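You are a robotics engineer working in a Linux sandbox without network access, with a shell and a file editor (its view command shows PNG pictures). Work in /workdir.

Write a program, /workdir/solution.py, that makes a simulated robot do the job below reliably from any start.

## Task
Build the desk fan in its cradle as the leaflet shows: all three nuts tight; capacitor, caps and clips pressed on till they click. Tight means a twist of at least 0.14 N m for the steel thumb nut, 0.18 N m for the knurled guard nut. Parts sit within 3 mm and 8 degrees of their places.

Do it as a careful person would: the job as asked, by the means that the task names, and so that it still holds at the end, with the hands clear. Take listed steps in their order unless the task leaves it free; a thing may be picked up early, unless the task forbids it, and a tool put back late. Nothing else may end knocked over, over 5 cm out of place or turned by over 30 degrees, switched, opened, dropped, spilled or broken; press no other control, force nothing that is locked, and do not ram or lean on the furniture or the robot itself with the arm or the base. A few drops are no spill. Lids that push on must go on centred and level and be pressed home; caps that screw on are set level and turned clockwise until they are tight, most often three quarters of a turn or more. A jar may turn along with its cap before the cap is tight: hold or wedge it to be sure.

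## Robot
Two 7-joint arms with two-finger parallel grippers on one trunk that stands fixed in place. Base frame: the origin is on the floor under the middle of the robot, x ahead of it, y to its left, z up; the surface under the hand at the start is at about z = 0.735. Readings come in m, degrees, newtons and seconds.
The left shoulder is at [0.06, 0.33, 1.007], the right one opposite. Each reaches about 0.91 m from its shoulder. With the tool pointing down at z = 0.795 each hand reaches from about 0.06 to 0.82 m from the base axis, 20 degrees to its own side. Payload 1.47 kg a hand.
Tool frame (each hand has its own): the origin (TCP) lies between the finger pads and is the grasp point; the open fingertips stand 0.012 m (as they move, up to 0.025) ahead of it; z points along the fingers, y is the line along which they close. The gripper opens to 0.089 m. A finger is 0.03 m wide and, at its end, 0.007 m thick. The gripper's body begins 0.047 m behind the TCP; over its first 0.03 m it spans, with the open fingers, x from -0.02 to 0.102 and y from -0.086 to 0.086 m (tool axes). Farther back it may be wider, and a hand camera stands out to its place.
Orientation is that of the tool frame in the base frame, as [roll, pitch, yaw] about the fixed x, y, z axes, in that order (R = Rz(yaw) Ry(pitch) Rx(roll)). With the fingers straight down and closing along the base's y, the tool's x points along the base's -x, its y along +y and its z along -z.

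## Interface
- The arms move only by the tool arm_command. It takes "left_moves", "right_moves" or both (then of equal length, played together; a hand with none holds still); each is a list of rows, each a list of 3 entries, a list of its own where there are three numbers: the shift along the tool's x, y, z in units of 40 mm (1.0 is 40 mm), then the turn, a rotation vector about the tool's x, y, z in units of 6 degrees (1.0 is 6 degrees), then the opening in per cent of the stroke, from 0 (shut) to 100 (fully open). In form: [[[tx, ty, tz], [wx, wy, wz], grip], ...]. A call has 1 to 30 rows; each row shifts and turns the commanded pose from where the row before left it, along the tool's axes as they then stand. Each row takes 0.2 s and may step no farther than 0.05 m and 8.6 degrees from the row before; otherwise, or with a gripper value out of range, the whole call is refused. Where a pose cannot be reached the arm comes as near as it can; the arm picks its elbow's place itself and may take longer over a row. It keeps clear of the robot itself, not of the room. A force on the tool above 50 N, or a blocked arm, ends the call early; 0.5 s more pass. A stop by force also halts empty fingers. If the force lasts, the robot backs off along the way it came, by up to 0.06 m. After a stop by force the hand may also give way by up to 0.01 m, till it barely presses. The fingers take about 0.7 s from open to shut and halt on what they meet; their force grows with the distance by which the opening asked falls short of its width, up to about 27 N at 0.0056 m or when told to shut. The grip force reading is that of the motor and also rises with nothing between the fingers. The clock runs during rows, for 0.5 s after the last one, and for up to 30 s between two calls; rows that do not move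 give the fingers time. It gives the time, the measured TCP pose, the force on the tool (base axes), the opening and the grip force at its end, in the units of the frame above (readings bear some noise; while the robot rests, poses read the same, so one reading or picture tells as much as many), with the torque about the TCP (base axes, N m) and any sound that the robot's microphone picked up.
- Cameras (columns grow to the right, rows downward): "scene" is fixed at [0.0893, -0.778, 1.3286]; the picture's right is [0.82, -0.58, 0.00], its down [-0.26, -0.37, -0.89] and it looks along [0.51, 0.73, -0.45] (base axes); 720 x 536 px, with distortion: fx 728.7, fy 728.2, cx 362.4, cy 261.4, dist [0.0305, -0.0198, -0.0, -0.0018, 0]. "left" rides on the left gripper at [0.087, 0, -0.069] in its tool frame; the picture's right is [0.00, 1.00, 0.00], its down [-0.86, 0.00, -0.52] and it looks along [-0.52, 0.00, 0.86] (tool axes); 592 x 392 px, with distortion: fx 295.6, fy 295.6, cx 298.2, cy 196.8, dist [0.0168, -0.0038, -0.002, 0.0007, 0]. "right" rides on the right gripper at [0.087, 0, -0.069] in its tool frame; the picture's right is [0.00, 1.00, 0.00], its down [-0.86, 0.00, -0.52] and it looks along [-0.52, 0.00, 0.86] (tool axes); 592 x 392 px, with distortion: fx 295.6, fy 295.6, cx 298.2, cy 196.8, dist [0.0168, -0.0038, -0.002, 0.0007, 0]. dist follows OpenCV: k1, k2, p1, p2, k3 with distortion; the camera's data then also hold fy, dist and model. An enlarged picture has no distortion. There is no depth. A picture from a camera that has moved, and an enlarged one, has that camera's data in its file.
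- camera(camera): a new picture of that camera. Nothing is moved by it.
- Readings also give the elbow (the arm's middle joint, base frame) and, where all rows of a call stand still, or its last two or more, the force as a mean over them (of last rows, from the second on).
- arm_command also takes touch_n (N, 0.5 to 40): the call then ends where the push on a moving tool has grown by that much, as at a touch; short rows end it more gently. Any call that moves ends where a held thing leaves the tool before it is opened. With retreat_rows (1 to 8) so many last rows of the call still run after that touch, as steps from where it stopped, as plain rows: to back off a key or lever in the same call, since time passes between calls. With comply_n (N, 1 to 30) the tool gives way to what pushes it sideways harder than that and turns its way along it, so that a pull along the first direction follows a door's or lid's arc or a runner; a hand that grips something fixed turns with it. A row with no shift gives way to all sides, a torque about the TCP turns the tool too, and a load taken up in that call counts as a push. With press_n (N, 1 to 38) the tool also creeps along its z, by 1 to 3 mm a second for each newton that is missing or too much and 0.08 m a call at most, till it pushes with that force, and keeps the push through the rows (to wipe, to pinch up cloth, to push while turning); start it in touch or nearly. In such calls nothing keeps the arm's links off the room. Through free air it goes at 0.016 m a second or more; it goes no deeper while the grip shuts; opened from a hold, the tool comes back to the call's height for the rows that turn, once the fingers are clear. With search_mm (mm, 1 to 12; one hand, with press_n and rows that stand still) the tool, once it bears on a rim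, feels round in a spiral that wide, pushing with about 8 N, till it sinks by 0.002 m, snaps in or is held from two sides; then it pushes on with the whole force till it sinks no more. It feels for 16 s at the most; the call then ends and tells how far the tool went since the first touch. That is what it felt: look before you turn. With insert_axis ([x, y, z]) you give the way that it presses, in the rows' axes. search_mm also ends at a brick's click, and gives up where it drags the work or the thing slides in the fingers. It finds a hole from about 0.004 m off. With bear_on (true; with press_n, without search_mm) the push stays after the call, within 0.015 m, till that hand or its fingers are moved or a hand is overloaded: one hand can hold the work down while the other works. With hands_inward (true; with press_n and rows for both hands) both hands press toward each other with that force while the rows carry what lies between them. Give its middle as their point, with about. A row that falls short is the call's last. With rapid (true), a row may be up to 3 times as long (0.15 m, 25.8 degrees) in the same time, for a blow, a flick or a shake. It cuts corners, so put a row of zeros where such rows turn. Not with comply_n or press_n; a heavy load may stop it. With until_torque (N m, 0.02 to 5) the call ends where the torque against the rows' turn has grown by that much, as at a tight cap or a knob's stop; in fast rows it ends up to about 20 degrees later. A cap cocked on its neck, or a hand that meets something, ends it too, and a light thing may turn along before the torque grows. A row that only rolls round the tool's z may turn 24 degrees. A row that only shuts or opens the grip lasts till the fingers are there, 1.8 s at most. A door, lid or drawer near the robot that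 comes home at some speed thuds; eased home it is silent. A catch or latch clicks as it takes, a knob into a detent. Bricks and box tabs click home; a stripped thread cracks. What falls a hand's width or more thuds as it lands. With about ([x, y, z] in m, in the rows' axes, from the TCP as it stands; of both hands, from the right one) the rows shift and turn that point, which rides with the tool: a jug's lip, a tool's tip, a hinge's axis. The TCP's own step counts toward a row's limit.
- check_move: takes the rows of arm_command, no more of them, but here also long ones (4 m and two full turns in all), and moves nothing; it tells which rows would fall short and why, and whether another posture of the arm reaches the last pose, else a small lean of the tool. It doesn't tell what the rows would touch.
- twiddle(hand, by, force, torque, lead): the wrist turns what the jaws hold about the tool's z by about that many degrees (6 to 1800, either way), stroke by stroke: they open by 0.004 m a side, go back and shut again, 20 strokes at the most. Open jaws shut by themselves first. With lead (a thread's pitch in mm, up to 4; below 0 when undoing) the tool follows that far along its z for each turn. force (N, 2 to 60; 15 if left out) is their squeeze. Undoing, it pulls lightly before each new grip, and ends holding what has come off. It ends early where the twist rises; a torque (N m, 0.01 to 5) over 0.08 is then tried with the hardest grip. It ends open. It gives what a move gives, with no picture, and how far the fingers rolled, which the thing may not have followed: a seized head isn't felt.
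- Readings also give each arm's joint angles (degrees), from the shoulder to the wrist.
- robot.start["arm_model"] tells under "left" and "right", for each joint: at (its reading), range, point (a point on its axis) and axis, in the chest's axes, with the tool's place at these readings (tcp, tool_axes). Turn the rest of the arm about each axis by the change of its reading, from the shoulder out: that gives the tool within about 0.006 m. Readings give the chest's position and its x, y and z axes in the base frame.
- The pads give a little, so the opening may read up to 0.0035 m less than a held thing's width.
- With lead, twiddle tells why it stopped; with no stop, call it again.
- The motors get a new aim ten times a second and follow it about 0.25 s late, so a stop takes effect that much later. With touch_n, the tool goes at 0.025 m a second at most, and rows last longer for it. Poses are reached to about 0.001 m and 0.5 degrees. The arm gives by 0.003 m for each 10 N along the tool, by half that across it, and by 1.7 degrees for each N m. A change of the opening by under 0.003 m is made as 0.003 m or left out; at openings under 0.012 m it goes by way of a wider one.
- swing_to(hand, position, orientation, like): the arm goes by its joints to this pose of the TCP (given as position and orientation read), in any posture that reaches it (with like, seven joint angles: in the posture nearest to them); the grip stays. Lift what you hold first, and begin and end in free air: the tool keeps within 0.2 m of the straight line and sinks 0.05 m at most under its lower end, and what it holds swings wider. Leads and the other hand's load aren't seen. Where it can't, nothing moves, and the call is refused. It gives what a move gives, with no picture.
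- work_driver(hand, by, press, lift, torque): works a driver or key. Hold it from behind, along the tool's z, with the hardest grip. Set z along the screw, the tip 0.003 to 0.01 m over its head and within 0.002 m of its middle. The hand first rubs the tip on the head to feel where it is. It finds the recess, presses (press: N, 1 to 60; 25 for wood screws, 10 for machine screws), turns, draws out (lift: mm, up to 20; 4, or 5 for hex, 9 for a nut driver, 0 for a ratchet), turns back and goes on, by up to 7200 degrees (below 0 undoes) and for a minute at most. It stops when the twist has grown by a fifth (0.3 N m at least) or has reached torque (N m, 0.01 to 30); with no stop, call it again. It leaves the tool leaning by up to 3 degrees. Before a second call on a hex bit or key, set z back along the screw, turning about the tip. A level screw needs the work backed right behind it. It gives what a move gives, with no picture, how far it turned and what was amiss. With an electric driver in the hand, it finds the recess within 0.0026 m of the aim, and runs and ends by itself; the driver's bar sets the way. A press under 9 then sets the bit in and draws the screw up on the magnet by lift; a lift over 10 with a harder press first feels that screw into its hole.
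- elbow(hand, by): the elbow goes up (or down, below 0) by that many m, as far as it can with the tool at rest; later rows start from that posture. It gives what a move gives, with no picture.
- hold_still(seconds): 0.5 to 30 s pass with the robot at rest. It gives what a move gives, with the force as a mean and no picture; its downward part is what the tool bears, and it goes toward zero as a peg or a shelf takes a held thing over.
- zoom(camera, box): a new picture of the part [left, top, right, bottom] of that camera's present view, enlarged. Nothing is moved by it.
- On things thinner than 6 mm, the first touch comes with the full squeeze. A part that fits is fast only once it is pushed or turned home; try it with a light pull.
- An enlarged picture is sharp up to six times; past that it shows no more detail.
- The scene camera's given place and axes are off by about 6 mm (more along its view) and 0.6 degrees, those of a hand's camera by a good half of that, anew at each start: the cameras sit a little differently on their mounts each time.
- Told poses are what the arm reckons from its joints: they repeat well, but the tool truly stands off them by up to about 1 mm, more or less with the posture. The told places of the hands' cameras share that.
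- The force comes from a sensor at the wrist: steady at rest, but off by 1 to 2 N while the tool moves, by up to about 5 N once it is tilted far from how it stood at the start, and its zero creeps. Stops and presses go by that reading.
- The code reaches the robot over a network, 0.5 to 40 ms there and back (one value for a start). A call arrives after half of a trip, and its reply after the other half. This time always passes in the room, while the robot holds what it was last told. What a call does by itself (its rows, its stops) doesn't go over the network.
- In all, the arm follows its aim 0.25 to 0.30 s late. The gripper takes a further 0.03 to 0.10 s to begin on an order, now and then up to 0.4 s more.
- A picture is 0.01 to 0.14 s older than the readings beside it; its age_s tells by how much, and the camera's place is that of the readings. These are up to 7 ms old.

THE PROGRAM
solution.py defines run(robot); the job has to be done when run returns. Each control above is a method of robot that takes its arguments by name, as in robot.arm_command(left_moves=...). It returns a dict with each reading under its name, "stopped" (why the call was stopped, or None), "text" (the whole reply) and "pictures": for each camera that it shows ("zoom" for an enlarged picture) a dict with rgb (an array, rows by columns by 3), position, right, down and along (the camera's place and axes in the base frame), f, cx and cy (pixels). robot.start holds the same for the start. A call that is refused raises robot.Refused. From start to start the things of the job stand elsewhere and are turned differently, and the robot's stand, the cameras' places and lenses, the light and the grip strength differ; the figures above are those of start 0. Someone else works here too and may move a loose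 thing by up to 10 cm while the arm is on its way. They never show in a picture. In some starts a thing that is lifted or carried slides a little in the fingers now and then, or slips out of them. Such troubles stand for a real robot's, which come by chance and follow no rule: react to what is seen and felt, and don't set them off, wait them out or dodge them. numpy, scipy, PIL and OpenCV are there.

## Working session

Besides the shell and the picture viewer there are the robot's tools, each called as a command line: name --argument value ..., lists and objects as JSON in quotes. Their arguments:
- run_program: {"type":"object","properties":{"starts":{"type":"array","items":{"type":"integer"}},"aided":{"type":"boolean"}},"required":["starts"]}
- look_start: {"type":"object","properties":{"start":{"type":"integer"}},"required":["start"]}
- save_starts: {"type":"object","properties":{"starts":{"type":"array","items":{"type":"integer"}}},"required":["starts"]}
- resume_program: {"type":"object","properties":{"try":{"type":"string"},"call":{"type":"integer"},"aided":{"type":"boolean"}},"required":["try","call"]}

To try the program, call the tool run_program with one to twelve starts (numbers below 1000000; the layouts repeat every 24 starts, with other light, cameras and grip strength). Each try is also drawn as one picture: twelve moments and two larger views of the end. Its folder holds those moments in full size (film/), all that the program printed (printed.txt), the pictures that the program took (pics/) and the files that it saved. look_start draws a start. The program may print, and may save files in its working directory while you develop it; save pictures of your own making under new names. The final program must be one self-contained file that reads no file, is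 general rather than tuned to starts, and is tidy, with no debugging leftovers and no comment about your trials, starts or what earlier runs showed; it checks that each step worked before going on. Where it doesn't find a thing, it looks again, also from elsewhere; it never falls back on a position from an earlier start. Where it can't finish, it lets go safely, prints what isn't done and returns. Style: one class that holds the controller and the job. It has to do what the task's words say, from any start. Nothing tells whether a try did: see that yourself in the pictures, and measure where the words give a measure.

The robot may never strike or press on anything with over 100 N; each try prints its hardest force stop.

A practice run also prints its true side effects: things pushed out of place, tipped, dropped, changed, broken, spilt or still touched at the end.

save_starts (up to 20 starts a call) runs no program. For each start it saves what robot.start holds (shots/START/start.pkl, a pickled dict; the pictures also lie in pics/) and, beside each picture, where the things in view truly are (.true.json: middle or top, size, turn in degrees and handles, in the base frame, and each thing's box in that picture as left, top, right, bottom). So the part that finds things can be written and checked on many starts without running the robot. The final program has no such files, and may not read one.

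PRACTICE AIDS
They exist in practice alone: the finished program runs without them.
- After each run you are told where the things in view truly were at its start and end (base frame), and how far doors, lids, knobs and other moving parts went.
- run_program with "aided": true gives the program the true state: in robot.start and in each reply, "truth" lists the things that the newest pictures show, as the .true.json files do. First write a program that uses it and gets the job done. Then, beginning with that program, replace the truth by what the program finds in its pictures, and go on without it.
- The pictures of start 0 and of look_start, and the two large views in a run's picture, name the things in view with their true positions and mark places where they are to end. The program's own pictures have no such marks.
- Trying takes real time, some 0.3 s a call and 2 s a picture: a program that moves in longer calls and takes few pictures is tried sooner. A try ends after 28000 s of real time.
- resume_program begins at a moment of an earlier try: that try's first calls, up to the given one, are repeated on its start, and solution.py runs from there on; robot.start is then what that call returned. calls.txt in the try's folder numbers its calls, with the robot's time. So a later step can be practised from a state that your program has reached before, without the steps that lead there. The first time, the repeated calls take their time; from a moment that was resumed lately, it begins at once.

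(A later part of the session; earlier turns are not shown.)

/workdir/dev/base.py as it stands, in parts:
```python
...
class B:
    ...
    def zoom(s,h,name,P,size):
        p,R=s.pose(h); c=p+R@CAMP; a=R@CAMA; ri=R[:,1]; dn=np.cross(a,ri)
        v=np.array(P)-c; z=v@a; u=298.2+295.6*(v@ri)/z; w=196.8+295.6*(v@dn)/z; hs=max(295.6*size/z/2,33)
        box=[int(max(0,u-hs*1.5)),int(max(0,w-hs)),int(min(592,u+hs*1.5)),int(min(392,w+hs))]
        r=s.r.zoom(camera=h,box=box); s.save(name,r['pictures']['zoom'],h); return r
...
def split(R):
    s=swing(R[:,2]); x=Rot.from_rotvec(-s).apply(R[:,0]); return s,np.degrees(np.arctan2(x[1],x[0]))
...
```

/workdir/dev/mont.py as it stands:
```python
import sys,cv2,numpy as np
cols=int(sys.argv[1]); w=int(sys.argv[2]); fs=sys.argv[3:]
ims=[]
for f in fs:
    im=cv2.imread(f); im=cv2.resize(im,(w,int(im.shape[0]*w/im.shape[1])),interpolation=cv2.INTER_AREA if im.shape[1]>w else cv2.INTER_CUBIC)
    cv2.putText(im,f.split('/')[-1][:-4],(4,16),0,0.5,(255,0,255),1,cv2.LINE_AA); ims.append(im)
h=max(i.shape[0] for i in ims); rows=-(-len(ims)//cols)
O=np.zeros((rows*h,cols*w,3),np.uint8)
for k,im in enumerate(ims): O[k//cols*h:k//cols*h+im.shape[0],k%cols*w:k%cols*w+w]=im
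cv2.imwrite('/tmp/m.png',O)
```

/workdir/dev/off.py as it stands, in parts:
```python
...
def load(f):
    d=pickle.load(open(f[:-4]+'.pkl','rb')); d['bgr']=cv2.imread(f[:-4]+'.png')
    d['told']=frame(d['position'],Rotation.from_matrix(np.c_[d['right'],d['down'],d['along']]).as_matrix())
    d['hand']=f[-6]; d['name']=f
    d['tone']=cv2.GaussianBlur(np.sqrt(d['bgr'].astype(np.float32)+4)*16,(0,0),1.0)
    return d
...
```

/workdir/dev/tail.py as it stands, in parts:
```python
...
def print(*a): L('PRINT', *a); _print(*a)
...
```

run_program --starts '[89,90,91,92,93,94,95,96,97,98]'

```text
start 89: the program ran to its end; ended at 1611 s after 851 calls; force stops 0; side effects: none; picture: runs/039_start89/film.png
truly, at the start (base frame, m): bronze bush middle [0.507, 0.133, 0.741], turned 138.0 degrees; oil wick ring middle [0.372, 0.056, 0.739], turned 176.0 degrees; motor stator middle [0.509, -0.109, 0.753], turned -3.0 degrees; motor rotor middle [0.495, 0.019, 0.795], turned 168.0 degrees; thrust collar middle [0.401, 0.006, 0.74], turned -147.0 degrees; spacer sleeve middle [0.42, -0.198, 0.741], turned 92.0 degrees; spacer sleeve middle [0.372, -0.247, 0.741], turned -69.0 degrees; motor end bell middle [0.511, -0.282, 0.754], turned 139.0 degrees; rear fan guard middle [0.71, 0.298, 0.757], turned -90.0 degrees; fan propeller middle [0.413, 0.255, 0.744], turned -110.0 degrees; front fan guard middle [0.7, -0.229, 0.754], turned 0.0 degrees; steel thumb nut middle [0.28, -0.117, 0.741], turned -148.0 degrees; steel thumb nut middle [0.364, -0.056, 0.741], turned 166.0 degrees; motor capacitor middle [0.4, 0.375, 0.743], turned 131.0 degrees; knurled guard nut middle [0.66, -0.074, 0.74], turned -173.0 degrees; spinner cap middle [0.566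, 0.269, 0.742], turned 51.0 degrees
truly, at the end (base frame, m): bronze bush middle [0.59, 0.043, 0.762], turned 137.0 degrees; oil wick ring middle [0.59, 0.043, 0.76], turned 176.0 degrees; motor stator middle [0.59, 0.043, 0.785], turned 90.0 degrees; motor rotor middle [0.59, 0.043, 0.817], turned 168.0 degrees; thrust collar middle [0.59, 0.043, 0.8], turned -143.0 degrees; spacer sleeve middle [0.591, 0.091, 0.801], turned 92.0 degrees; spacer sleeve middle [0.59, -0.004, 0.801], turned 1.0 degrees; motor end bell middle [0.59, 0.043, 0.826], turned 90.0 degrees; rear fan guard middle [0.59, 0.043, 0.853], turned -90.0 degrees; fan propeller middle [0.59, 0.033, 0.857], turned -90.0 degrees; front fan guard middle [0.591, 0.044, 0.88], turned 90.0 degrees; steel thumb nut middle [0.59, -0.005, 0.818], turned -156.0 degrees; steel thumb nut middle [0.59, 0.091, 0.818], turned 130.0 degrees; motor capacitor middle [0.54, 0.043, 0.763], turned -90.0 degrees; knurled guard nut middle [0.59, 0.043, 0.839], turned -175.0 degrees; spinner cap middle [0.59, 0.043, 0.874], turned -170.0 degrees
Setback: the end bell has slipped out of the fingers.
Setback: the spinner cap has slipped out of the fingers.
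Setback: the left hand did not get where it was sent.
Setback: the badge cap did not click.
The fan is built.

start 90: the program ran to its end; ended at 1201 s after 679 calls; force stops 0; side effects: none; picture: runs/039_start90/film.png
truly, at the start (base frame, m): bronze bush middle [0.506, 0.055, 0.741], turned 128.0 degrees; oil wick ring middle [0.707, -0.093, 0.739], turned -164.0 degrees; motor stator middle [0.398, -0.155, 0.753], turned 85.0 degrees; motor rotor middle [0.767, 0.105, 0.795], turned -81.0 degrees; thrust collar middle [0.376, -0.029, 0.74], turned 77.0 degrees; spacer sleeve middle [0.481, -0.083, 0.741], turned 98.0 degrees; spacer sleeve middle [0.584, 0.129, 0.741], turned -169.0 degrees; motor end bell middle [0.469, -0.289, 0.754], turned 11.0 degrees; rear fan guard middle [0.661, 0.262, 0.757], turned -88.0 degrees; fan propeller middle [0.421, 0.188, 0.744], turned -67.0 degrees; front fan guard middle [0.7, -0.279, 0.754], turned 0.0 degrees; steel thumb nut middle [0.663, -0.04, 0.741], turned -155.0 degrees; steel thumb nut middle [0.379, -0.377, 0.741], turned -129.0 degrees; motor capacitor middle [0.464, 0.008, 0.743], turned 167.0 degrees; knurled guard nut middle [0.59, -0.126, 0.74], turned -48.0 degrees; spinner cap middle [0.76, 0.026, 0.742], turned 18.0 degrees
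truly, at the end (base frame, m): bronze bush middle [0.59, -0.007, 0.762], turned 102.0 degrees; motor stator middle [0.59, -0.006, 0.785], turned 90.0 degrees; motor rotor middle [0.59, -0.007, 0.817], turned -82.0 degrees; thrust collar middle [0.59, -0.006, 0.8], turned 89.0 degrees; spacer sleeve middle [0.59, -0.055, 0.801], turned 128.0 degrees; spacer sleeve middle [0.59, 0.041, 0.801], turned 129.0 degrees; motor end bell middle [0.59, -0.007, 0.826], turned 90.0 degrees; rear fan guard middle [0.59, -0.007, 0.853], turned -90.0 degrees; fan propeller middle [0.59, -0.016, 0.857], turned -89.0 degrees; front fan guard middle [0.591, -0.007, 0.88], turned 90.0 degrees; steel thumb nut middle [0.59, 0.041, 0.818], turned -125.0 degrees; steel thumb nut middle [0.59, -0.055, 0.818], turned -74.0 degrees; motor capacitor middle [0.54, -0.007, 0.763], turned -90.0 degrees; knurled guard nut middle [0.59, -0.007, 0.839], turned -55.0 degrees; spinner cap middle [0.59, -0.007, 0.874], turned 33.0 degrees; rim clip middle [0.59, -0.103, 0.872], turned 2.0 degrees
The fan is built.

start 91: the program ran to its end; ended at 2022 s after 1019 calls; force stops 0; side effects: none; picture: runs/039_start91/film.png
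truly, at the start (base frame, m): bronze bush middle [0.552, 0.076, 0.741], turned 85.0 degrees; oil wick ring middle [0.658, -0.172, 0.739], turned -151.0 degrees; motor stator middle [0.39, -0.084, 0.753], turned 83.0 degrees; motor rotor middle [0.601, -0.277, 0.795], turned -178.0 degrees; thrust collar middle [0.507, -0.292, 0.74], turned -110.0 degrees; spacer sleeve middle [0.493, -0.363, 0.741], turned -15.0 degrees; spacer sleeve middle [0.458, -0.037, 0.741], turned 119.0 degrees; motor end bell middle [0.462, -0.428, 0.754], turned 175.0 degrees; rear fan guard middle [0.691, 0.207, 0.757], turned -84.0 degrees; fan propeller middle [0.342, 0.194, 0.744], turned -167.0 degrees; front fan guard middle [0.763, -0.366, 0.754], turned 179.0 degrees; steel thumb nut middle [0.469, -0.205, 0.741], turned 9.0 degrees; steel thumb nut middle [0.501, -0.083, 0.741], turned 21.0 degrees; motor capacitor middle [0.727, -0.103, 0.743], turned -90.0 degrees; knurled guard nut middle [0.501, -0.146, 0.74], turned 142.0 degrees; spinner cap middle [0.497, 0.121, 0.742], turned 41.0 degrees
truly, at the end (base frame, m): bronze bush middle [0.59, -0.057, 0.762], turned 69.0 degrees; oil wick ring middle [0.59, -0.057, 0.76], turned -122.0 degrees; motor stator middle [0.589, -0.057, 0.785], turned 90.0 degrees; motor rotor middle [0.589, -0.057, 0.817], turned -138.0 degrees; spacer sleeve middle [0.59, -0.104, 0.801], turned 43.0 degrees; spacer sleeve middle [0.59, -0.008, 0.801], turned 91.0 degrees; motor end bell middle [0.589, -0.057, 0.826], turned -90.0 degrees; rear fan guard middle [0.59, -0.057, 0.853], turned -90.0 degrees; fan propeller middle [0.581, -0.052, 0.857], turned 150.0 degrees; front fan guard middle [0.591, -0.056, 0.88], turned -90.0 degrees;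 steel thumb nut middle [0.59, -0.105, 0.818], turned 34.0 degrees; steel thumb nut middle [0.59, -0.009, 0.818], turned -121.0 degrees; motor capacitor middle [0.54, -0.057, 0.763], turned 90.0 degrees; knurled guard nut middle [0.589, -0.057, 0.839], turned -46.0 degrees; spinner cap middle [0.589, -0.057, 0.874], turned 27.0 degrees; rim clip middle [0.591, 0.039, 0.872], turned 110.0 degrees
Setback: the capacitor has slipped out of the fingers.
Setback: the bronze bush is not between the fingers.
Setback: the rotor would not go home.
Setback: the spacer sleeve has slipped out of the fingers.
The fan is built.

start 92: the program ran to its end; ended at 1316 s after 726 calls; force stops 0; side effects: none; picture: runs/039_start92/film.png
truly, at the start (base frame, m): bronze bush middle [0.478, 0.182, 0.741], turned -129.0 degrees; oil wick ring middle [0.511, -0.151, 0.739], turned 121.0 degrees; motor stator middle [0.509, -0.022, 0.753], turned -1.0 degrees; motor rotor middle [0.644, 0.057, 0.795], turned 176.0 degrees; thrust collar middle [0.696, 0.088, 0.74], turned -42.0 degrees; spacer sleeve middle [0.435, 0.25, 0.741], turned -151.0 degrees; spacer sleeve middle [0.7, -0.016, 0.741], turned 24.0 degrees; motor end bell middle [0.4, -0.124, 0.754], turned -4.0 degrees; rear fan guard middle [0.694, 0.388, 0.757], turned -91.0 degrees; fan propeller middle [0.362, 0.402, 0.744], turned -66.0 degrees; front fan guard middle [0.706, -0.143, 0.754], turned -6.0 degrees; steel thumb nut middle [0.381, 0.006, 0.741], turned -158.0 degrees; steel thumb nut middle [0.433, -0.238, 0.741], turned -88.0 degrees; motor capacitor middle [0.422, 0.134, 0.743], turned -56.0 degrees; knurled guard nut middle [0.496, 0.269, 0.74], turned 164.0 degrees; spinner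 cap middle [0.687, 0.21, 0.742], turned 51.0 degrees
truly, at the end (base frame, m): bronze bush middle [0.59, 0.143, 0.762], turned -136.0 degrees; oil wick ring middle [0.59, 0.142, 0.76], turned 91.0 degrees; motor stator middle [0.59, 0.144, 0.785], turned -90.0 degrees; motor rotor middle [0.59, 0.142, 0.817], turned -169.0 degrees; thrust collar middle [0.59, 0.142, 0.8], turned -47.0 degrees; spacer sleeve middle [0.59, 0.19, 0.801], turned 164.0 degrees; motor end bell middle [0.59, 0.142, 0.826], turned 90.0 degrees; rear fan guard middle [0.59, 0.142, 0.853], turned -90.0 degrees; fan propeller middle [0.59, 0.133, 0.857], turned -90.0 degrees; front fan guard middle [0.591, 0.142, 0.88], turned 90.0 degrees; steel thumb nut middle [0.59, 0.191, 0.818], turned 160.0 degrees; motor capacitor middle [0.54, 0.143, 0.763], turned -90.0 degrees; knurled guard nut middle [0.59, 0.142, 0.839], turned 49.0 degrees; spinner cap middle [0.59, 0.142, 0.874], turned -69.0 degrees; rim clip middle [0.59, 0.046, 0.872], turned 152.0 degrees; rim clip middle [0.591, 0.238, 0.872], turned -92.0 degrees
Setback: the stator has slipped out of the fingers.
Setback: the spacer sleeve has slipped out of the fingers.
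The fan is built.

start 93: the program ran to its end; ended at 1467 s after 750 calls; force stops 0; side effects: none; picture: runs/039_start93/film.png
truly, at the start (base frame, m): bronze bush middle [0.688, -0.098, 0.741], turned 137.0 degrees; oil wick ring middle [0.747, -0.122, 0.739], turned -78.0 degrees; motor stator middle [0.587, -0.214, 0.753], turned -86.0 degrees; motor rotor middle [0.528, 0.072, 0.795], turned 5.0 degrees; thrust collar middle [0.569, 0.329, 0.74], turned 2.0 degrees; spacer sleeve middle [0.786, -0.011, 0.741], turned 177.0 degrees; spacer sleeve middle [0.482, -0.241, 0.741], turned -74.0 degrees; motor end bell middle [0.394, -0.172, 0.754], turned -118.0 degrees; rear fan guard middle [0.702, 0.237, 0.757], turned -93.0 degrees; fan propeller middle [0.455, 0.251, 0.744], turned -7.0 degrees; front fan guard middle [0.75, -0.279, 0.754], turned 0.0 degrees; steel thumb nut middle [0.607, -0.383, 0.741], turned -18.0 degrees; steel thumb nut middle [0.404, -0.288, 0.741], turned 50.0 degrees; motor capacitor middle [0.589, -0.115, 0.743], turned -29.0 degrees; knurled guard nut middle [0.394, -0.043, 0.74], turned 63.0 degrees; spinner cap middle [0.735, -0.01, 0.742], turned -77.0 degrees
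truly, at the end (base frame, m): bronze bush middle [0.64, -0.007, 0.762], turned 79.0 degrees; oil wick ring middle [0.64, -0.007, 0.76], turned -36.0 degrees; motor stator middle [0.64, -0.006, 0.785], turned -90.0 degrees; motor rotor middle [0.64, -0.006, 0.817], turned -7.0 degrees; thrust collar middle [0.639, -0.006, 0.8], turned -19.0 degrees; motor end bell middle [0.64, -0.007, 0.826], turned -90.0 degrees; rear fan guard middle [0.639, -0.007, 0.853], turned -90.0 degrees; fan propeller middle [0.648, -0.002, 0.857], turned 30.0 degrees; front fan guard middle [0.64, -0.007, 0.88], turned 90.0 degrees; steel thumb nut middle [0.64, 0.041, 0.818], turned 84.0 degrees; motor capacitor middle [0.59, -0.007, 0.763], turned 90.0 degrees; knurled guard nut middle [0.64, -0.007, 0.839], turned 37.0 degrees; spinner cap middle [0.64, -0.006, 0.874], turned -120.0 degrees; rim clip middle [0.639, -0.103, 0.872], turned 17.0 degrees; rim clip middle [0.64, 0.089, 0.872], turned 153.0 degrees; guard cap middle [0.64, -0.007, 0.897], turned -125.0 degrees
Setback: the capacitor has slipped out of the fingers.
Setback: the capacitor did not stay as it was set down.
The fan is built.

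start 94: the program ran to its end; ended at 1426 s after 753 calls; force stops 0; side effects: none; picture: runs/039_start94/film.png
truly, at the start (base frame, m): bronze bush middle [0.6, 0.174, 0.741], turned 110.0 degrees; oil wick ring middle [0.654, 0.123, 0.739], turned 100.0 degrees; motor stator middle [0.574, -0.059, 0.753], turned 171.0 degrees; motor rotor middle [0.525, -0.18, 0.795], turned 128.0 degrees; thrust collar middle [0.747, -0.059, 0.74], turned -116.0 degrees; spacer sleeve middle [0.677, 0.064, 0.741], turned -102.0 degrees; spacer sleeve middle [0.562, -0.126, 0.741], turned -171.0 degrees; motor end bell middle [0.435, -0.228, 0.754], turned -94.0 degrees; rear fan guard middle [0.71, 0.298, 0.757], turned -90.0 degrees; fan propeller middle [0.525, 0.308, 0.744], turned -90.0 degrees; front fan guard middle [0.67, -0.251, 0.754], turned 0.0 degrees; steel thumb nut middle [0.504, -0.234, 0.741], turned 49.0 degrees; steel thumb nut middle [0.525, -0.351, 0.741], turned -20.0 degrees; motor capacitor middle [0.329, 0.239, 0.743], turned 165.0 degrees; knurled guard nut middle [0.432, 0.182, 0.74], turned 118.0 degrees; spinner cap middle [0.715, 0.14, 0.742], turned -32.0 degrees
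truly, at the end (base frame, m): bronze bush middle [0.59, 0.043, 0.762], turned 103.0 degrees; oil wick ring middle [0.59, 0.043, 0.76], turned -1.0 degrees; motor stator middle [0.59, 0.044, 0.785], turned 90.0 degrees; motor rotor middle [0.59, 0.044, 0.817], turned 145.0 degrees; thrust collar middle [0.59, 0.043, 0.8], turned 45.0 degrees; spacer sleeve middle [0.59, 0.091, 0.801], turned -145.0 degrees; spacer sleeve middle [0.59, -0.004, 0.801], turned -126.0 degrees; motor end bell middle [0.59, 0.044, 0.826], turned -90.0 degrees; rear fan guard middle [0.591, 0.043, 0.853], turned -90.0 degrees; fan propeller middle [0.59, 0.034, 0.857], turned -90.0 degrees; front fan guard middle [0.591, 0.043, 0.88], turned 90.0 degrees; steel thumb nut middle [0.59, 0.091, 0.818], turned 71.0 degrees; steel thumb nut middle [0.59, -0.005, 0.818], turned 19.0 degrees; motor capacitor middle [0.54, 0.043, 0.763], turned 90.0 degrees; knurled guard nut middle [0.59, 0.044, 0.839], turned 91.0 degrees; spinner cap middle [0.59, 0.044, 0.874], turned -32.0 degrees
Setback: the thrust collar is not between the fingers.
Setback: the capacitor is not between the fingers.
Setback: the oil wick ring has slipped out of the fingers.
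The fan is built.

start 95: the program ran to its end; ended at 1806 s after 895 calls; force stops 0; side effects: none; picture: runs/039_start95/film.png
truly, at the start (base frame, m): bronze bush middle [0.505, -0.01, 0.741], turned -156.0 degrees; oil wick ring middle [0.748, -0.078, 0.739], turned -119.0 degrees; motor stator middle [0.509, -0.237, 0.753], turned 34.0 degrees; motor rotor middle [0.714, -0.196, 0.795], turned -46.0 degrees; thrust collar middle [0.662, -0.152, 0.74], turned 174.0 degrees; spacer sleeve middle [0.516, 0.026, 0.741], turned -174.0 degrees; spacer sleeve middle [0.648, -0.081, 0.741], turned 157.0 degrees; motor end bell middle [0.322, -0.385, 0.754], turned 154.0 degrees; rear fan guard middle [0.71, 0.198, 0.757], turned -90.0 degrees; fan propeller middle [0.416, 0.235, 0.744], turned 168.0 degrees; front fan guard middle [0.726, -0.349, 0.754], turned -1.0 degrees; steel thumb nut middle [0.471, -0.071, 0.741], turned -42.0 degrees; steel thumb nut middle [0.343, -0.122, 0.741], turned 101.0 degrees; motor capacitor middle [0.553, 0.163, 0.743], turned 98.0 degrees; knurled guard nut middle [0.676, -0.027, 0.74], turned 135.0 degrees; spinner cap middle [0.614, -0.138, 0.742], turned -171.0 degrees
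truly, at the end (base frame, m): bronze bush middle [0.59, -0.057, 0.762], turned -125.0 degrees; oil wick ring middle [0.59, -0.057, 0.76], turned -88.0 degrees; motor stator middle [0.59, -0.057, 0.785], turned 90.0 degrees; motor rotor middle [0.59, -0.057, 0.817], turned -27.0 degrees; thrust collar middle [0.59, -0.057, 0.8], turned -144.0 degrees; spacer sleeve middle [0.59, -0.008, 0.801], turned 127.0 degrees; spacer sleeve middle [0.59, -0.105, 0.801], turned 112.0 degrees; motor end bell middle [0.59, -0.057, 0.826], turned -90.0 degrees; rear fan guard middle [0.59, -0.058, 0.853], turned -90.0 degrees; fan propeller middle [0.582, -0.052, 0.857], turned 149.0 degrees; front fan guard middle [0.591, -0.057, 0.88], turned 90.0 degrees; steel thumb nut middle [0.59, -0.009, 0.818], turned -36.0 degrees; steel thumb nut middle [0.59, -0.105, 0.818], turned 115.0 degrees; motor capacitor middle [0.54, -0.057, 0.763], turned -90.0 degrees; knurled guard nut middle [0.59, -0.057, 0.839], turned 123.0 degrees; spinner cap middle [0.59, -0.057, 0.874], turned 159.0 degrees
Setback: the capacitor is not between the fingers.
Setback: the capacitor did not stay as it was set down.
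Setback: the badge cap has slipped out of the fingers.
Setback: the oil wick ring has slipped out of the fingers.
Setback: the rear guard has slipped out of the fingers.
The fan is built.

start 96: the program ran to its end; ended at 1243 s after 677 calls; force stops 0; side effects: none; picture: runs/039_start96/film.png
truly, at the start (base frame, m): bronze bush middle [0.345, 0.213, 0.741], turned 150.0 degrees; oil wick ring middle [0.541, -0.021, 0.739], turned 175.0 degrees; motor stator middle [0.409, -0.156, 0.753], turned 39.0 degrees; motor rotor middle [0.702, 0.096, 0.795], turned -148.0 degrees; thrust collar middle [0.762, 0.054, 0.74], turned 48.0 degrees; spacer sleeve middle [0.52, 0.049, 0.741], turned -14.0 degrees; spacer sleeve middle [0.558, -0.292, 0.741], turned 50.0 degrees; motor end bell middle [0.644, -0.093, 0.754], turned 175.0 degrees; rear fan guard middle [0.76, 0.298, 0.757], turned -90.0 degrees; fan propeller middle [0.585, 0.334, 0.744], turned -90.0 degrees; front fan guard middle [0.75, -0.229, 0.754], turned 0.0 degrees; steel thumb nut middle [0.605, 0.149, 0.741], turned -62.0 degrees; steel thumb nut middle [0.784, 0.003, 0.741], turned 4.0 degrees; motor capacitor middle [0.709, 0.004, 0.743], turned -63.0 degrees; knurled guard nut middle [0.547, 0.234, 0.74], turned -88.0 degrees; spinner cap middle [0.52, 0.131, 0.742], turned -53.0 degrees
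truly, at the end (base frame, m): bronze bush middle [0.64, 0.043, 0.762], turned 135.0 degrees; oil wick ring middle [0.641, 0.043, 0.76], turned 163.0 degrees; motor stator middle [0.64, 0.044, 0.785], turned 90.0 degrees; motor rotor middle [0.639, 0.043, 0.817], turned -162.0 degrees; thrust collar middle [0.64, 0.043, 0.8], turned 57.0 degrees; spacer sleeve middle [0.639, 0.091, 0.801], turned -56.0 degrees; spacer sleeve middle [0.64, -0.004, 0.801], turned 111.0 degrees; motor end bell middle [0.64, 0.043, 0.826], turned -90.0 degrees; rear fan guard middle [0.641, 0.043, 0.853], turned -90.0 degrees; fan propeller middle [0.64, 0.033, 0.857], turned -90.0 degrees; front fan guard middle [0.641, 0.043, 0.88], turned 90.0 degrees; steel thumb nut middle [0.64, 0.091, 0.818], turned -122.0 degrees; motor capacitor middle [0.59, 0.043, 0.763], turned -90.0 degrees; knurled guard nut middle [0.64, 0.043, 0.839], turned -113.0 degrees; spinner cap middle [0.639, 0.043, 0.874], turned 157.0 degrees; rim clip middle [0.64, 0.139, 0.872], turned 175.0 degrees
Setback: the oil wick ring is not between the fingers.
The fan is built.

start 97: the program ran to its end; ended at 1215 s after 681 calls; force stops 0; side effects: none; picture: runs/039_start97/film.png
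truly, at the start (base frame, m): bronze bush middle [0.375, 0.213, 0.741], turned 148.0 degrees; oil wick ring middle [0.581, 0.149, 0.739], turned 138.0 degrees; motor stator middle [0.491, -0.073, 0.753], turned 168.0 degrees; motor rotor middle [0.703, 0.093, 0.795], turned -63.0 degrees; thrust collar middle [0.382, 0.07, 0.74], turned -2.0 degrees; spacer sleeve middle [0.513, 0.116, 0.741], turned -130.0 degrees; spacer sleeve middle [0.497, -0.356, 0.741], turned 162.0 degrees; motor end bell middle [0.437, -0.208, 0.754], turned -47.0 degrees; rear fan guard middle [0.694, 0.306, 0.757], turned -93.0 degrees; fan propeller middle [0.488, 0.301, 0.744], turned 76.0 degrees; front fan guard middle [0.674, -0.243, 0.754], turned 4.0 degrees; steel thumb nut middle [0.486, 0.048, 0.741], turned 168.0 degrees; steel thumb nut middle [0.499, -0.303, 0.741], turned 68.0 degrees; motor capacitor middle [0.663, -0.081, 0.743], turned -114.0 degrees; knurled guard nut middle [0.502, 0.168, 0.74], turned 128.0 degrees; spinner cap middle [0.714, 0.157, 0.742], turned 117.0 degrees
truly, at the end (base frame, m): bronze bush middle [0.59, 0.043, 0.762], turned 132.0 degrees; oil wick ring middle [0.59, 0.043, 0.76], turned 152.0 degrees; motor stator middle [0.589, 0.043, 0.785], turned 90.0 degrees; motor rotor middle [0.59, 0.043, 0.817], turned -83.0 degrees; thrust collar middle [0.59, 0.043, 0.8], turned -3.0 degrees; spacer sleeve middle [0.591, 0.091, 0.801], turned -175.0 degrees; spacer sleeve middle [0.59, -0.005, 0.801], turned -98.0 degrees; motor end bell middle [0.59, 0.042, 0.826], turned -90.0 degrees; rear fan guard middle [0.59, 0.043, 0.853], turned -90.0 degrees; fan propeller middle [0.598, 0.048, 0.857], turned 31.0 degrees; front fan guard middle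 [0.591, 0.043, 0.88], turned 90.0 degrees; steel thumb nut middle [0.59, 0.091, 0.818], turned 114.0 degrees; steel thumb nut middle [0.59, -0.005, 0.818], turned 107.0 degrees; motor capacitor middle [0.54, 0.043, 0.763], turned -90.0 degrees; knurled guard nut middle [0.59, 0.042, 0.839], turned -19.0 degrees; spinner cap middle [0.59, 0.043, 0.874], turned 102.0 degrees
Setback: the spacer sleeve is not where it was.
The fan is built.

start 98: the program ran to its end; ended at 1206 s after 646 calls; force stops 0; side effects: none; picture: runs/039_start98/film.png
truly, at the start (base frame, m): bronze bush middle [0.651, -0.057, 0.741], turned -98.0 degrees; oil wick ring middle [0.523, -0.015, 0.739], turned -96.0 degrees; motor stator middle [0.443, 0.062, 0.753], turned 78.0 degrees; motor rotor middle [0.566, -0.021, 0.795], turned -117.0 degrees; thrust collar middle [0.701, -0.122, 0.74], turned -30.0 degrees; spacer sleeve middle [0.445, -0.024, 0.741], turned 170.0 degrees; spacer sleeve middle [0.594, -0.068, 0.741], turned -114.0 degrees; motor end bell middle [0.469, -0.217, 0.754], turned 25.0 degrees; rear fan guard middle [0.75, 0.312, 0.757], turned -91.0 degrees; fan propeller middle [0.455, 0.325, 0.744], turned -59.0 degrees; front fan guard middle [0.736, -0.256, 0.754], turned -6.0 degrees; steel thumb nut middle [0.513, -0.301, 0.741], turned 113.0 degrees; steel thumb nut middle [0.377, -0.327, 0.741], turned 69.0 degrees; motor capacitor middle [0.799, 0.168, 0.743], turned -138.0 degrees; knurled guard nut middle [0.582, 0.29, 0.74], turned -24.0 degrees; spinner cap middle [0.767, 0.04, 0.742], turned 55.0 degrees
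truly, at the end (base frame, m): bronze bush middle [0.64, 0.043, 0.762], turned -120.0 degrees; oil wick ring middle [0.639, 0.043, 0.76], turned -131.0 degrees; motor stator middle [0.641, 0.043, 0.785], turned 90.0 degrees; motor rotor middle [0.64, 0.043, 0.817], turned -114.0 degrees; thrust collar middle [0.64, 0.043, 0.8], turned -9.0 degrees; spacer sleeve middle [0.64, 0.091, 0.801], turned 139.0 degrees; spacer sleeve middle [0.64, -0.005, 0.801], turned -96.0 degrees; motor end bell middle [0.64, 0.043, 0.826], turned 90.0 degrees; rear fan guard middle [0.64, 0.043, 0.853], turned -90.0 degrees; fan propeller middle [0.64, 0.033, 0.857], turned -90.0 degrees; front fan guard middle [0.64, 0.043, 0.88], turned 90.0 degrees; steel thumb nut middle [0.64, 0.091, 0.818], turned 154.0 degrees; motor capacitor middle [0.59, 0.043, 0.763], turned -90.0 degrees; knurled guard nut middle [0.64, 0.043, 0.839], turned -64.0 degrees; spinner cap middle [0.64, 0.043, 0.874], turned 25.0 degrees; rim clip middle [0.64, 0.139, 0.872], turned 98.0 degrees
The fan is built.
```

```bash
cd /workdir; ls runs/039_start89 runs/039_start89/film | tr '\n' ' '; ls runs/039_start89/pics | tail -3; fs=""; for s in 89 90 91 92 93 94 95 96 97 98; do f=$(ls runs/039_start$s/pics/*zoom*.png | sort -V | tail -1); cp $f /tmp/e$s.png; fs="$fs /tmp/e$s.png"; done; python3 dev/mont.py 5 300 $fs
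```

```text
runs/039_start89: calls.txt film film.png pics printed.txt solution.py  runs/039_start89/film: 00_0s.png 01_57s.png 02_109s.png 03_195s.png 04_279s.png 05_391s.png 06_487s.png 07_715s.png 08_985s.png 09_1212s.png 10_1421s.png 11_1611s.png 894_zoom.png
902_zoom.json
902_zoom.png
```

View /tmp/m.png

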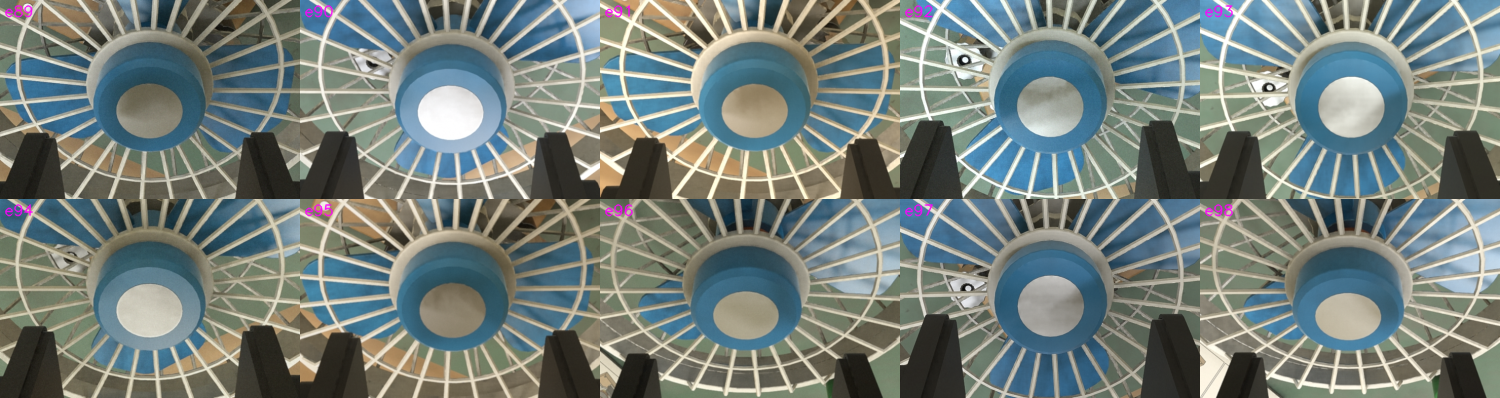

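View /workdir/runs/039_start89/film.png

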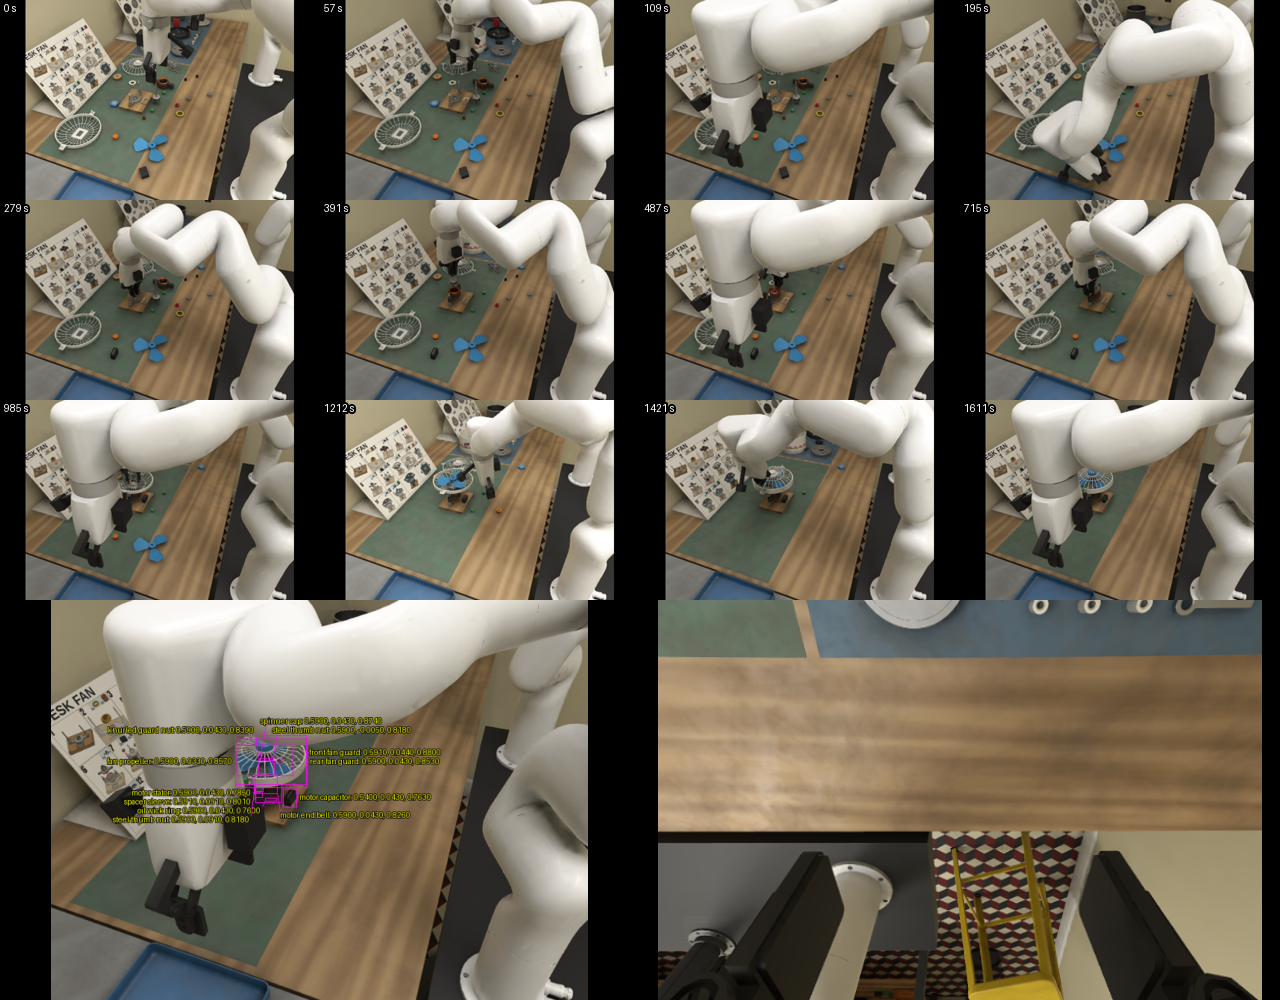

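```bash
cd /workdir; cat > /tmp/c.py <<'E'
import glob,json,numpy as np,cv2
C={89:(.59,.043),90:(.59,-.007),91:(.59,-.057),92:(.59,.143),93:(.64,-.007),94:(.59,.043),95:(.59,-.057),96:(.64,.043),97:(.59,.043),98:(.64,.043)}
rows=[[],[]]
for s,(x,y) in C.items():
    for k,d in enumerate((.096,-.096)):
        best=None
        for f in sorted(glob.glob(f'runs/039_start{s}/pics/*zoom.json'),key=lambda f:int(f.split('/')[-1].split('_')[0])):
            j=json.load(open(f)); j=j.get('camera',j) if isinstance(j.get('camera'),dict) else j
            v=np.array([x,y+d,.872])-j['position']; z=v@j['along']; u=np.array([v@j['right'],v@j['down']])/z*j['f']+(j['cx'],j['cy'])
            im=None
            if 0<z<.22:
                im=cv2.imread(f[:-4]+'png'); h,w=im.shape[:2]
                if abs(u[0]-w/2)<w*.12 and abs(u[1]-h/2)<h*.15: best=im
        t=cv2.resize(best,(150,120)) if best is not None else np.zeros((120,150,3),'u1'); cv2.putText(t,str(s),(2,14),0,.5,(255,0,255),2); rows[k].append(t)
cv2.imwrite('/tmp/m.png',np.vstack([np.hstack(r) for r in rows]))
E
python3 /tmp/c.py; cp /tmp/solution_039.py /workdir/dev/solution_039.py
```

```text
(no output)
```

View /tmp/m.png

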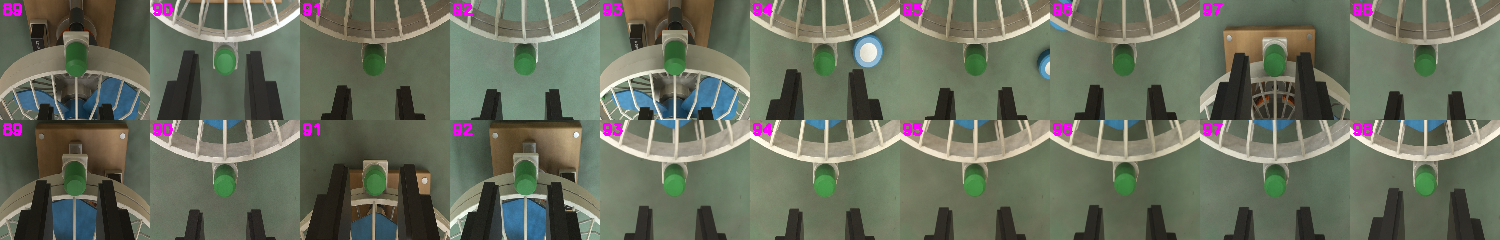

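```bash
cd /workdir && cmp solution.py dev/solution_039.py && echo same && wc -l solution.py && python -c "import ast;ast.parse(open('solution.py').read());print('parses')" && grep -nE "open\(|pickle|truth|imwrite|np\.load|np\.save" solution.py | head; grep -n "^class \|^def " solution.py
```

```text
same
1942 solution.py
parses
25:def frame(position=(0, 0, 0), axes=np.eye(3)):
32:def turn(vector):
37:def rotation_vector(axes):
41:def upright(position, yaw=0.0):
45:def spun(yaw):
49:def inverse(pose):
53:def apply(pose, points):
57:def shifted(pose, by):
63:def turned(pose, vector, about):
69:def difference(start, end):
74:def nearest_between(start, end, pose):
81:def wrap(angle, period=360.0):
85:def bearing(vector):
89:def heading(angle):
93:def lean(axis, towards=UP):
102:def slant(pose):
109:def circle(radius, z, spacing=3.0, at=(0, 0), least=8):
114:def shell(outline, at=(0, 0)):
120:def lathe(outline, bore=0.0, bevel=0.0, at=(0, 0)):
139:def hoop(radius, z, at=(0, 0)):
145:def lines(ends):
156:def rectangle(x0, x1, y0, y1, z):
161:def crate(x0, x1, y0, y1, z0, z1, spacing=4.0):
168:def block(x0, x1, y0, y1, z0, z1):
174:def both_ways(x0, x1, *rest):
178:def solid(*pieces):
203:def hidden(shape, points, eye, shrink=0.15 * MM):
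225:def inside(shape, points):
230:def edges(shape, eye, thin=1):
252:def tip_reach(width):
259:def hand_boxes(width):
272:def finger_shape(width):
277:def box_distance(boxes, points):
285:def hand_skin(width):
290:def tool_axes(azimuth, tilt=0.0):
295:def facing(point, azimuth, tilt, distance):
301:def attitude(tool):
307:def wrist_line(shoulder, tool):
311:def stretch(shoulder, tool):
318:def wrist_turn(shoulder, tool):
323:def chain(model, angles):
334:def solve_arm(model, goal):
356:def tube(radius, height, bore, bevel=0.75):
360:def cap(radius, shoulder, top_radius, height, bore, *more):
364:def cradle_shape():
373:def stator_shape():
379:def rotor_shape():
384:def bell_shape():
391:def rear_guard_shape():
398:def front_guard_shape():
405:def propeller_shape():
418:def resting(kind, tipped, level=TABLE):
424:def loose(kind, pose, score):
429:def distinct(sightings):
438:def centre(thing):
442:def close_by(thing, place):
446:def underside(thing):
450:def kind(name, shape, colour, spot, period=0, width=0, band=(0, 0), stem=(), **more):
503:def step(kind, seat, entry, yaw=0, host=CRADLE, release=None, finish=None):
539:def fouls(kind, grip, width, opening):
547:def overhung(kind, pose, cloud):
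554:def upended(kind):
559:def among(thing, *things):
563:def without(things, *gone):
567:def reversible(kind):
572:def broad(kind):
577:def tumbles(kind):
586:def attitudes(kind):
595:def slides(kind):
603:def twists(kind):
608:def holds(kind, final, tipped):
635:def pinches(kind, final, tipped):
659:def camera_pose(shot):
663:def white_balance(shot):
670:def develop(shot, hand, tool, width, gains):
678:def project(picture, points):
683:def unproject(picture, pixel, height):
689:def scale(picture, point):
694:def in_view(picture, points, others=(), border=3):
704:def outline(picture, shape, pose, others=(), clip=True, thin=1):
717:def sample(image, pixels):
722:def nearest_edges(picture, pixels, normals, spread):
735:def edge_equations(picture, shape, pose, spread, others, pivot):
751:def edge_support(weights):
755:def fit(pictures, shape, pose, freedom, reach=3.0, others=(), axes=np.eye(3), pivot=None, mount_freedom=None):
779:def best_fit(pictures, shape, poses, *limits, **options):
785:def colour_mask(picture, colour):
797:def colour_share(pictures, kind, pose, others=()):
807:def slope_maps(picture):
818:def foreground(picture, window):
828:def colour_patches(picture, kind, rest):
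848:def edge_scores(picture, maps, shape, pose, anchor, patch):
857:def best_match(picture, kind, rest, patch, yaws):
869:def best_seeds(pictures, kind, seeds, offsets, slack):
886:def search(picture, kind, rest, allowed, most=4):
899:def likeness(picture, kind, pose, others):
906:def agreement(pictures, thing, others):
914:def colour_votes(pictures, kind, points, known):
933:def pixel_index(picture, points):
937:def merit(pictures, kind, pose, support, others):
945:def lettering(pictures, pose, others):
964:class FanBuilder:
1941:def run(robot):
```

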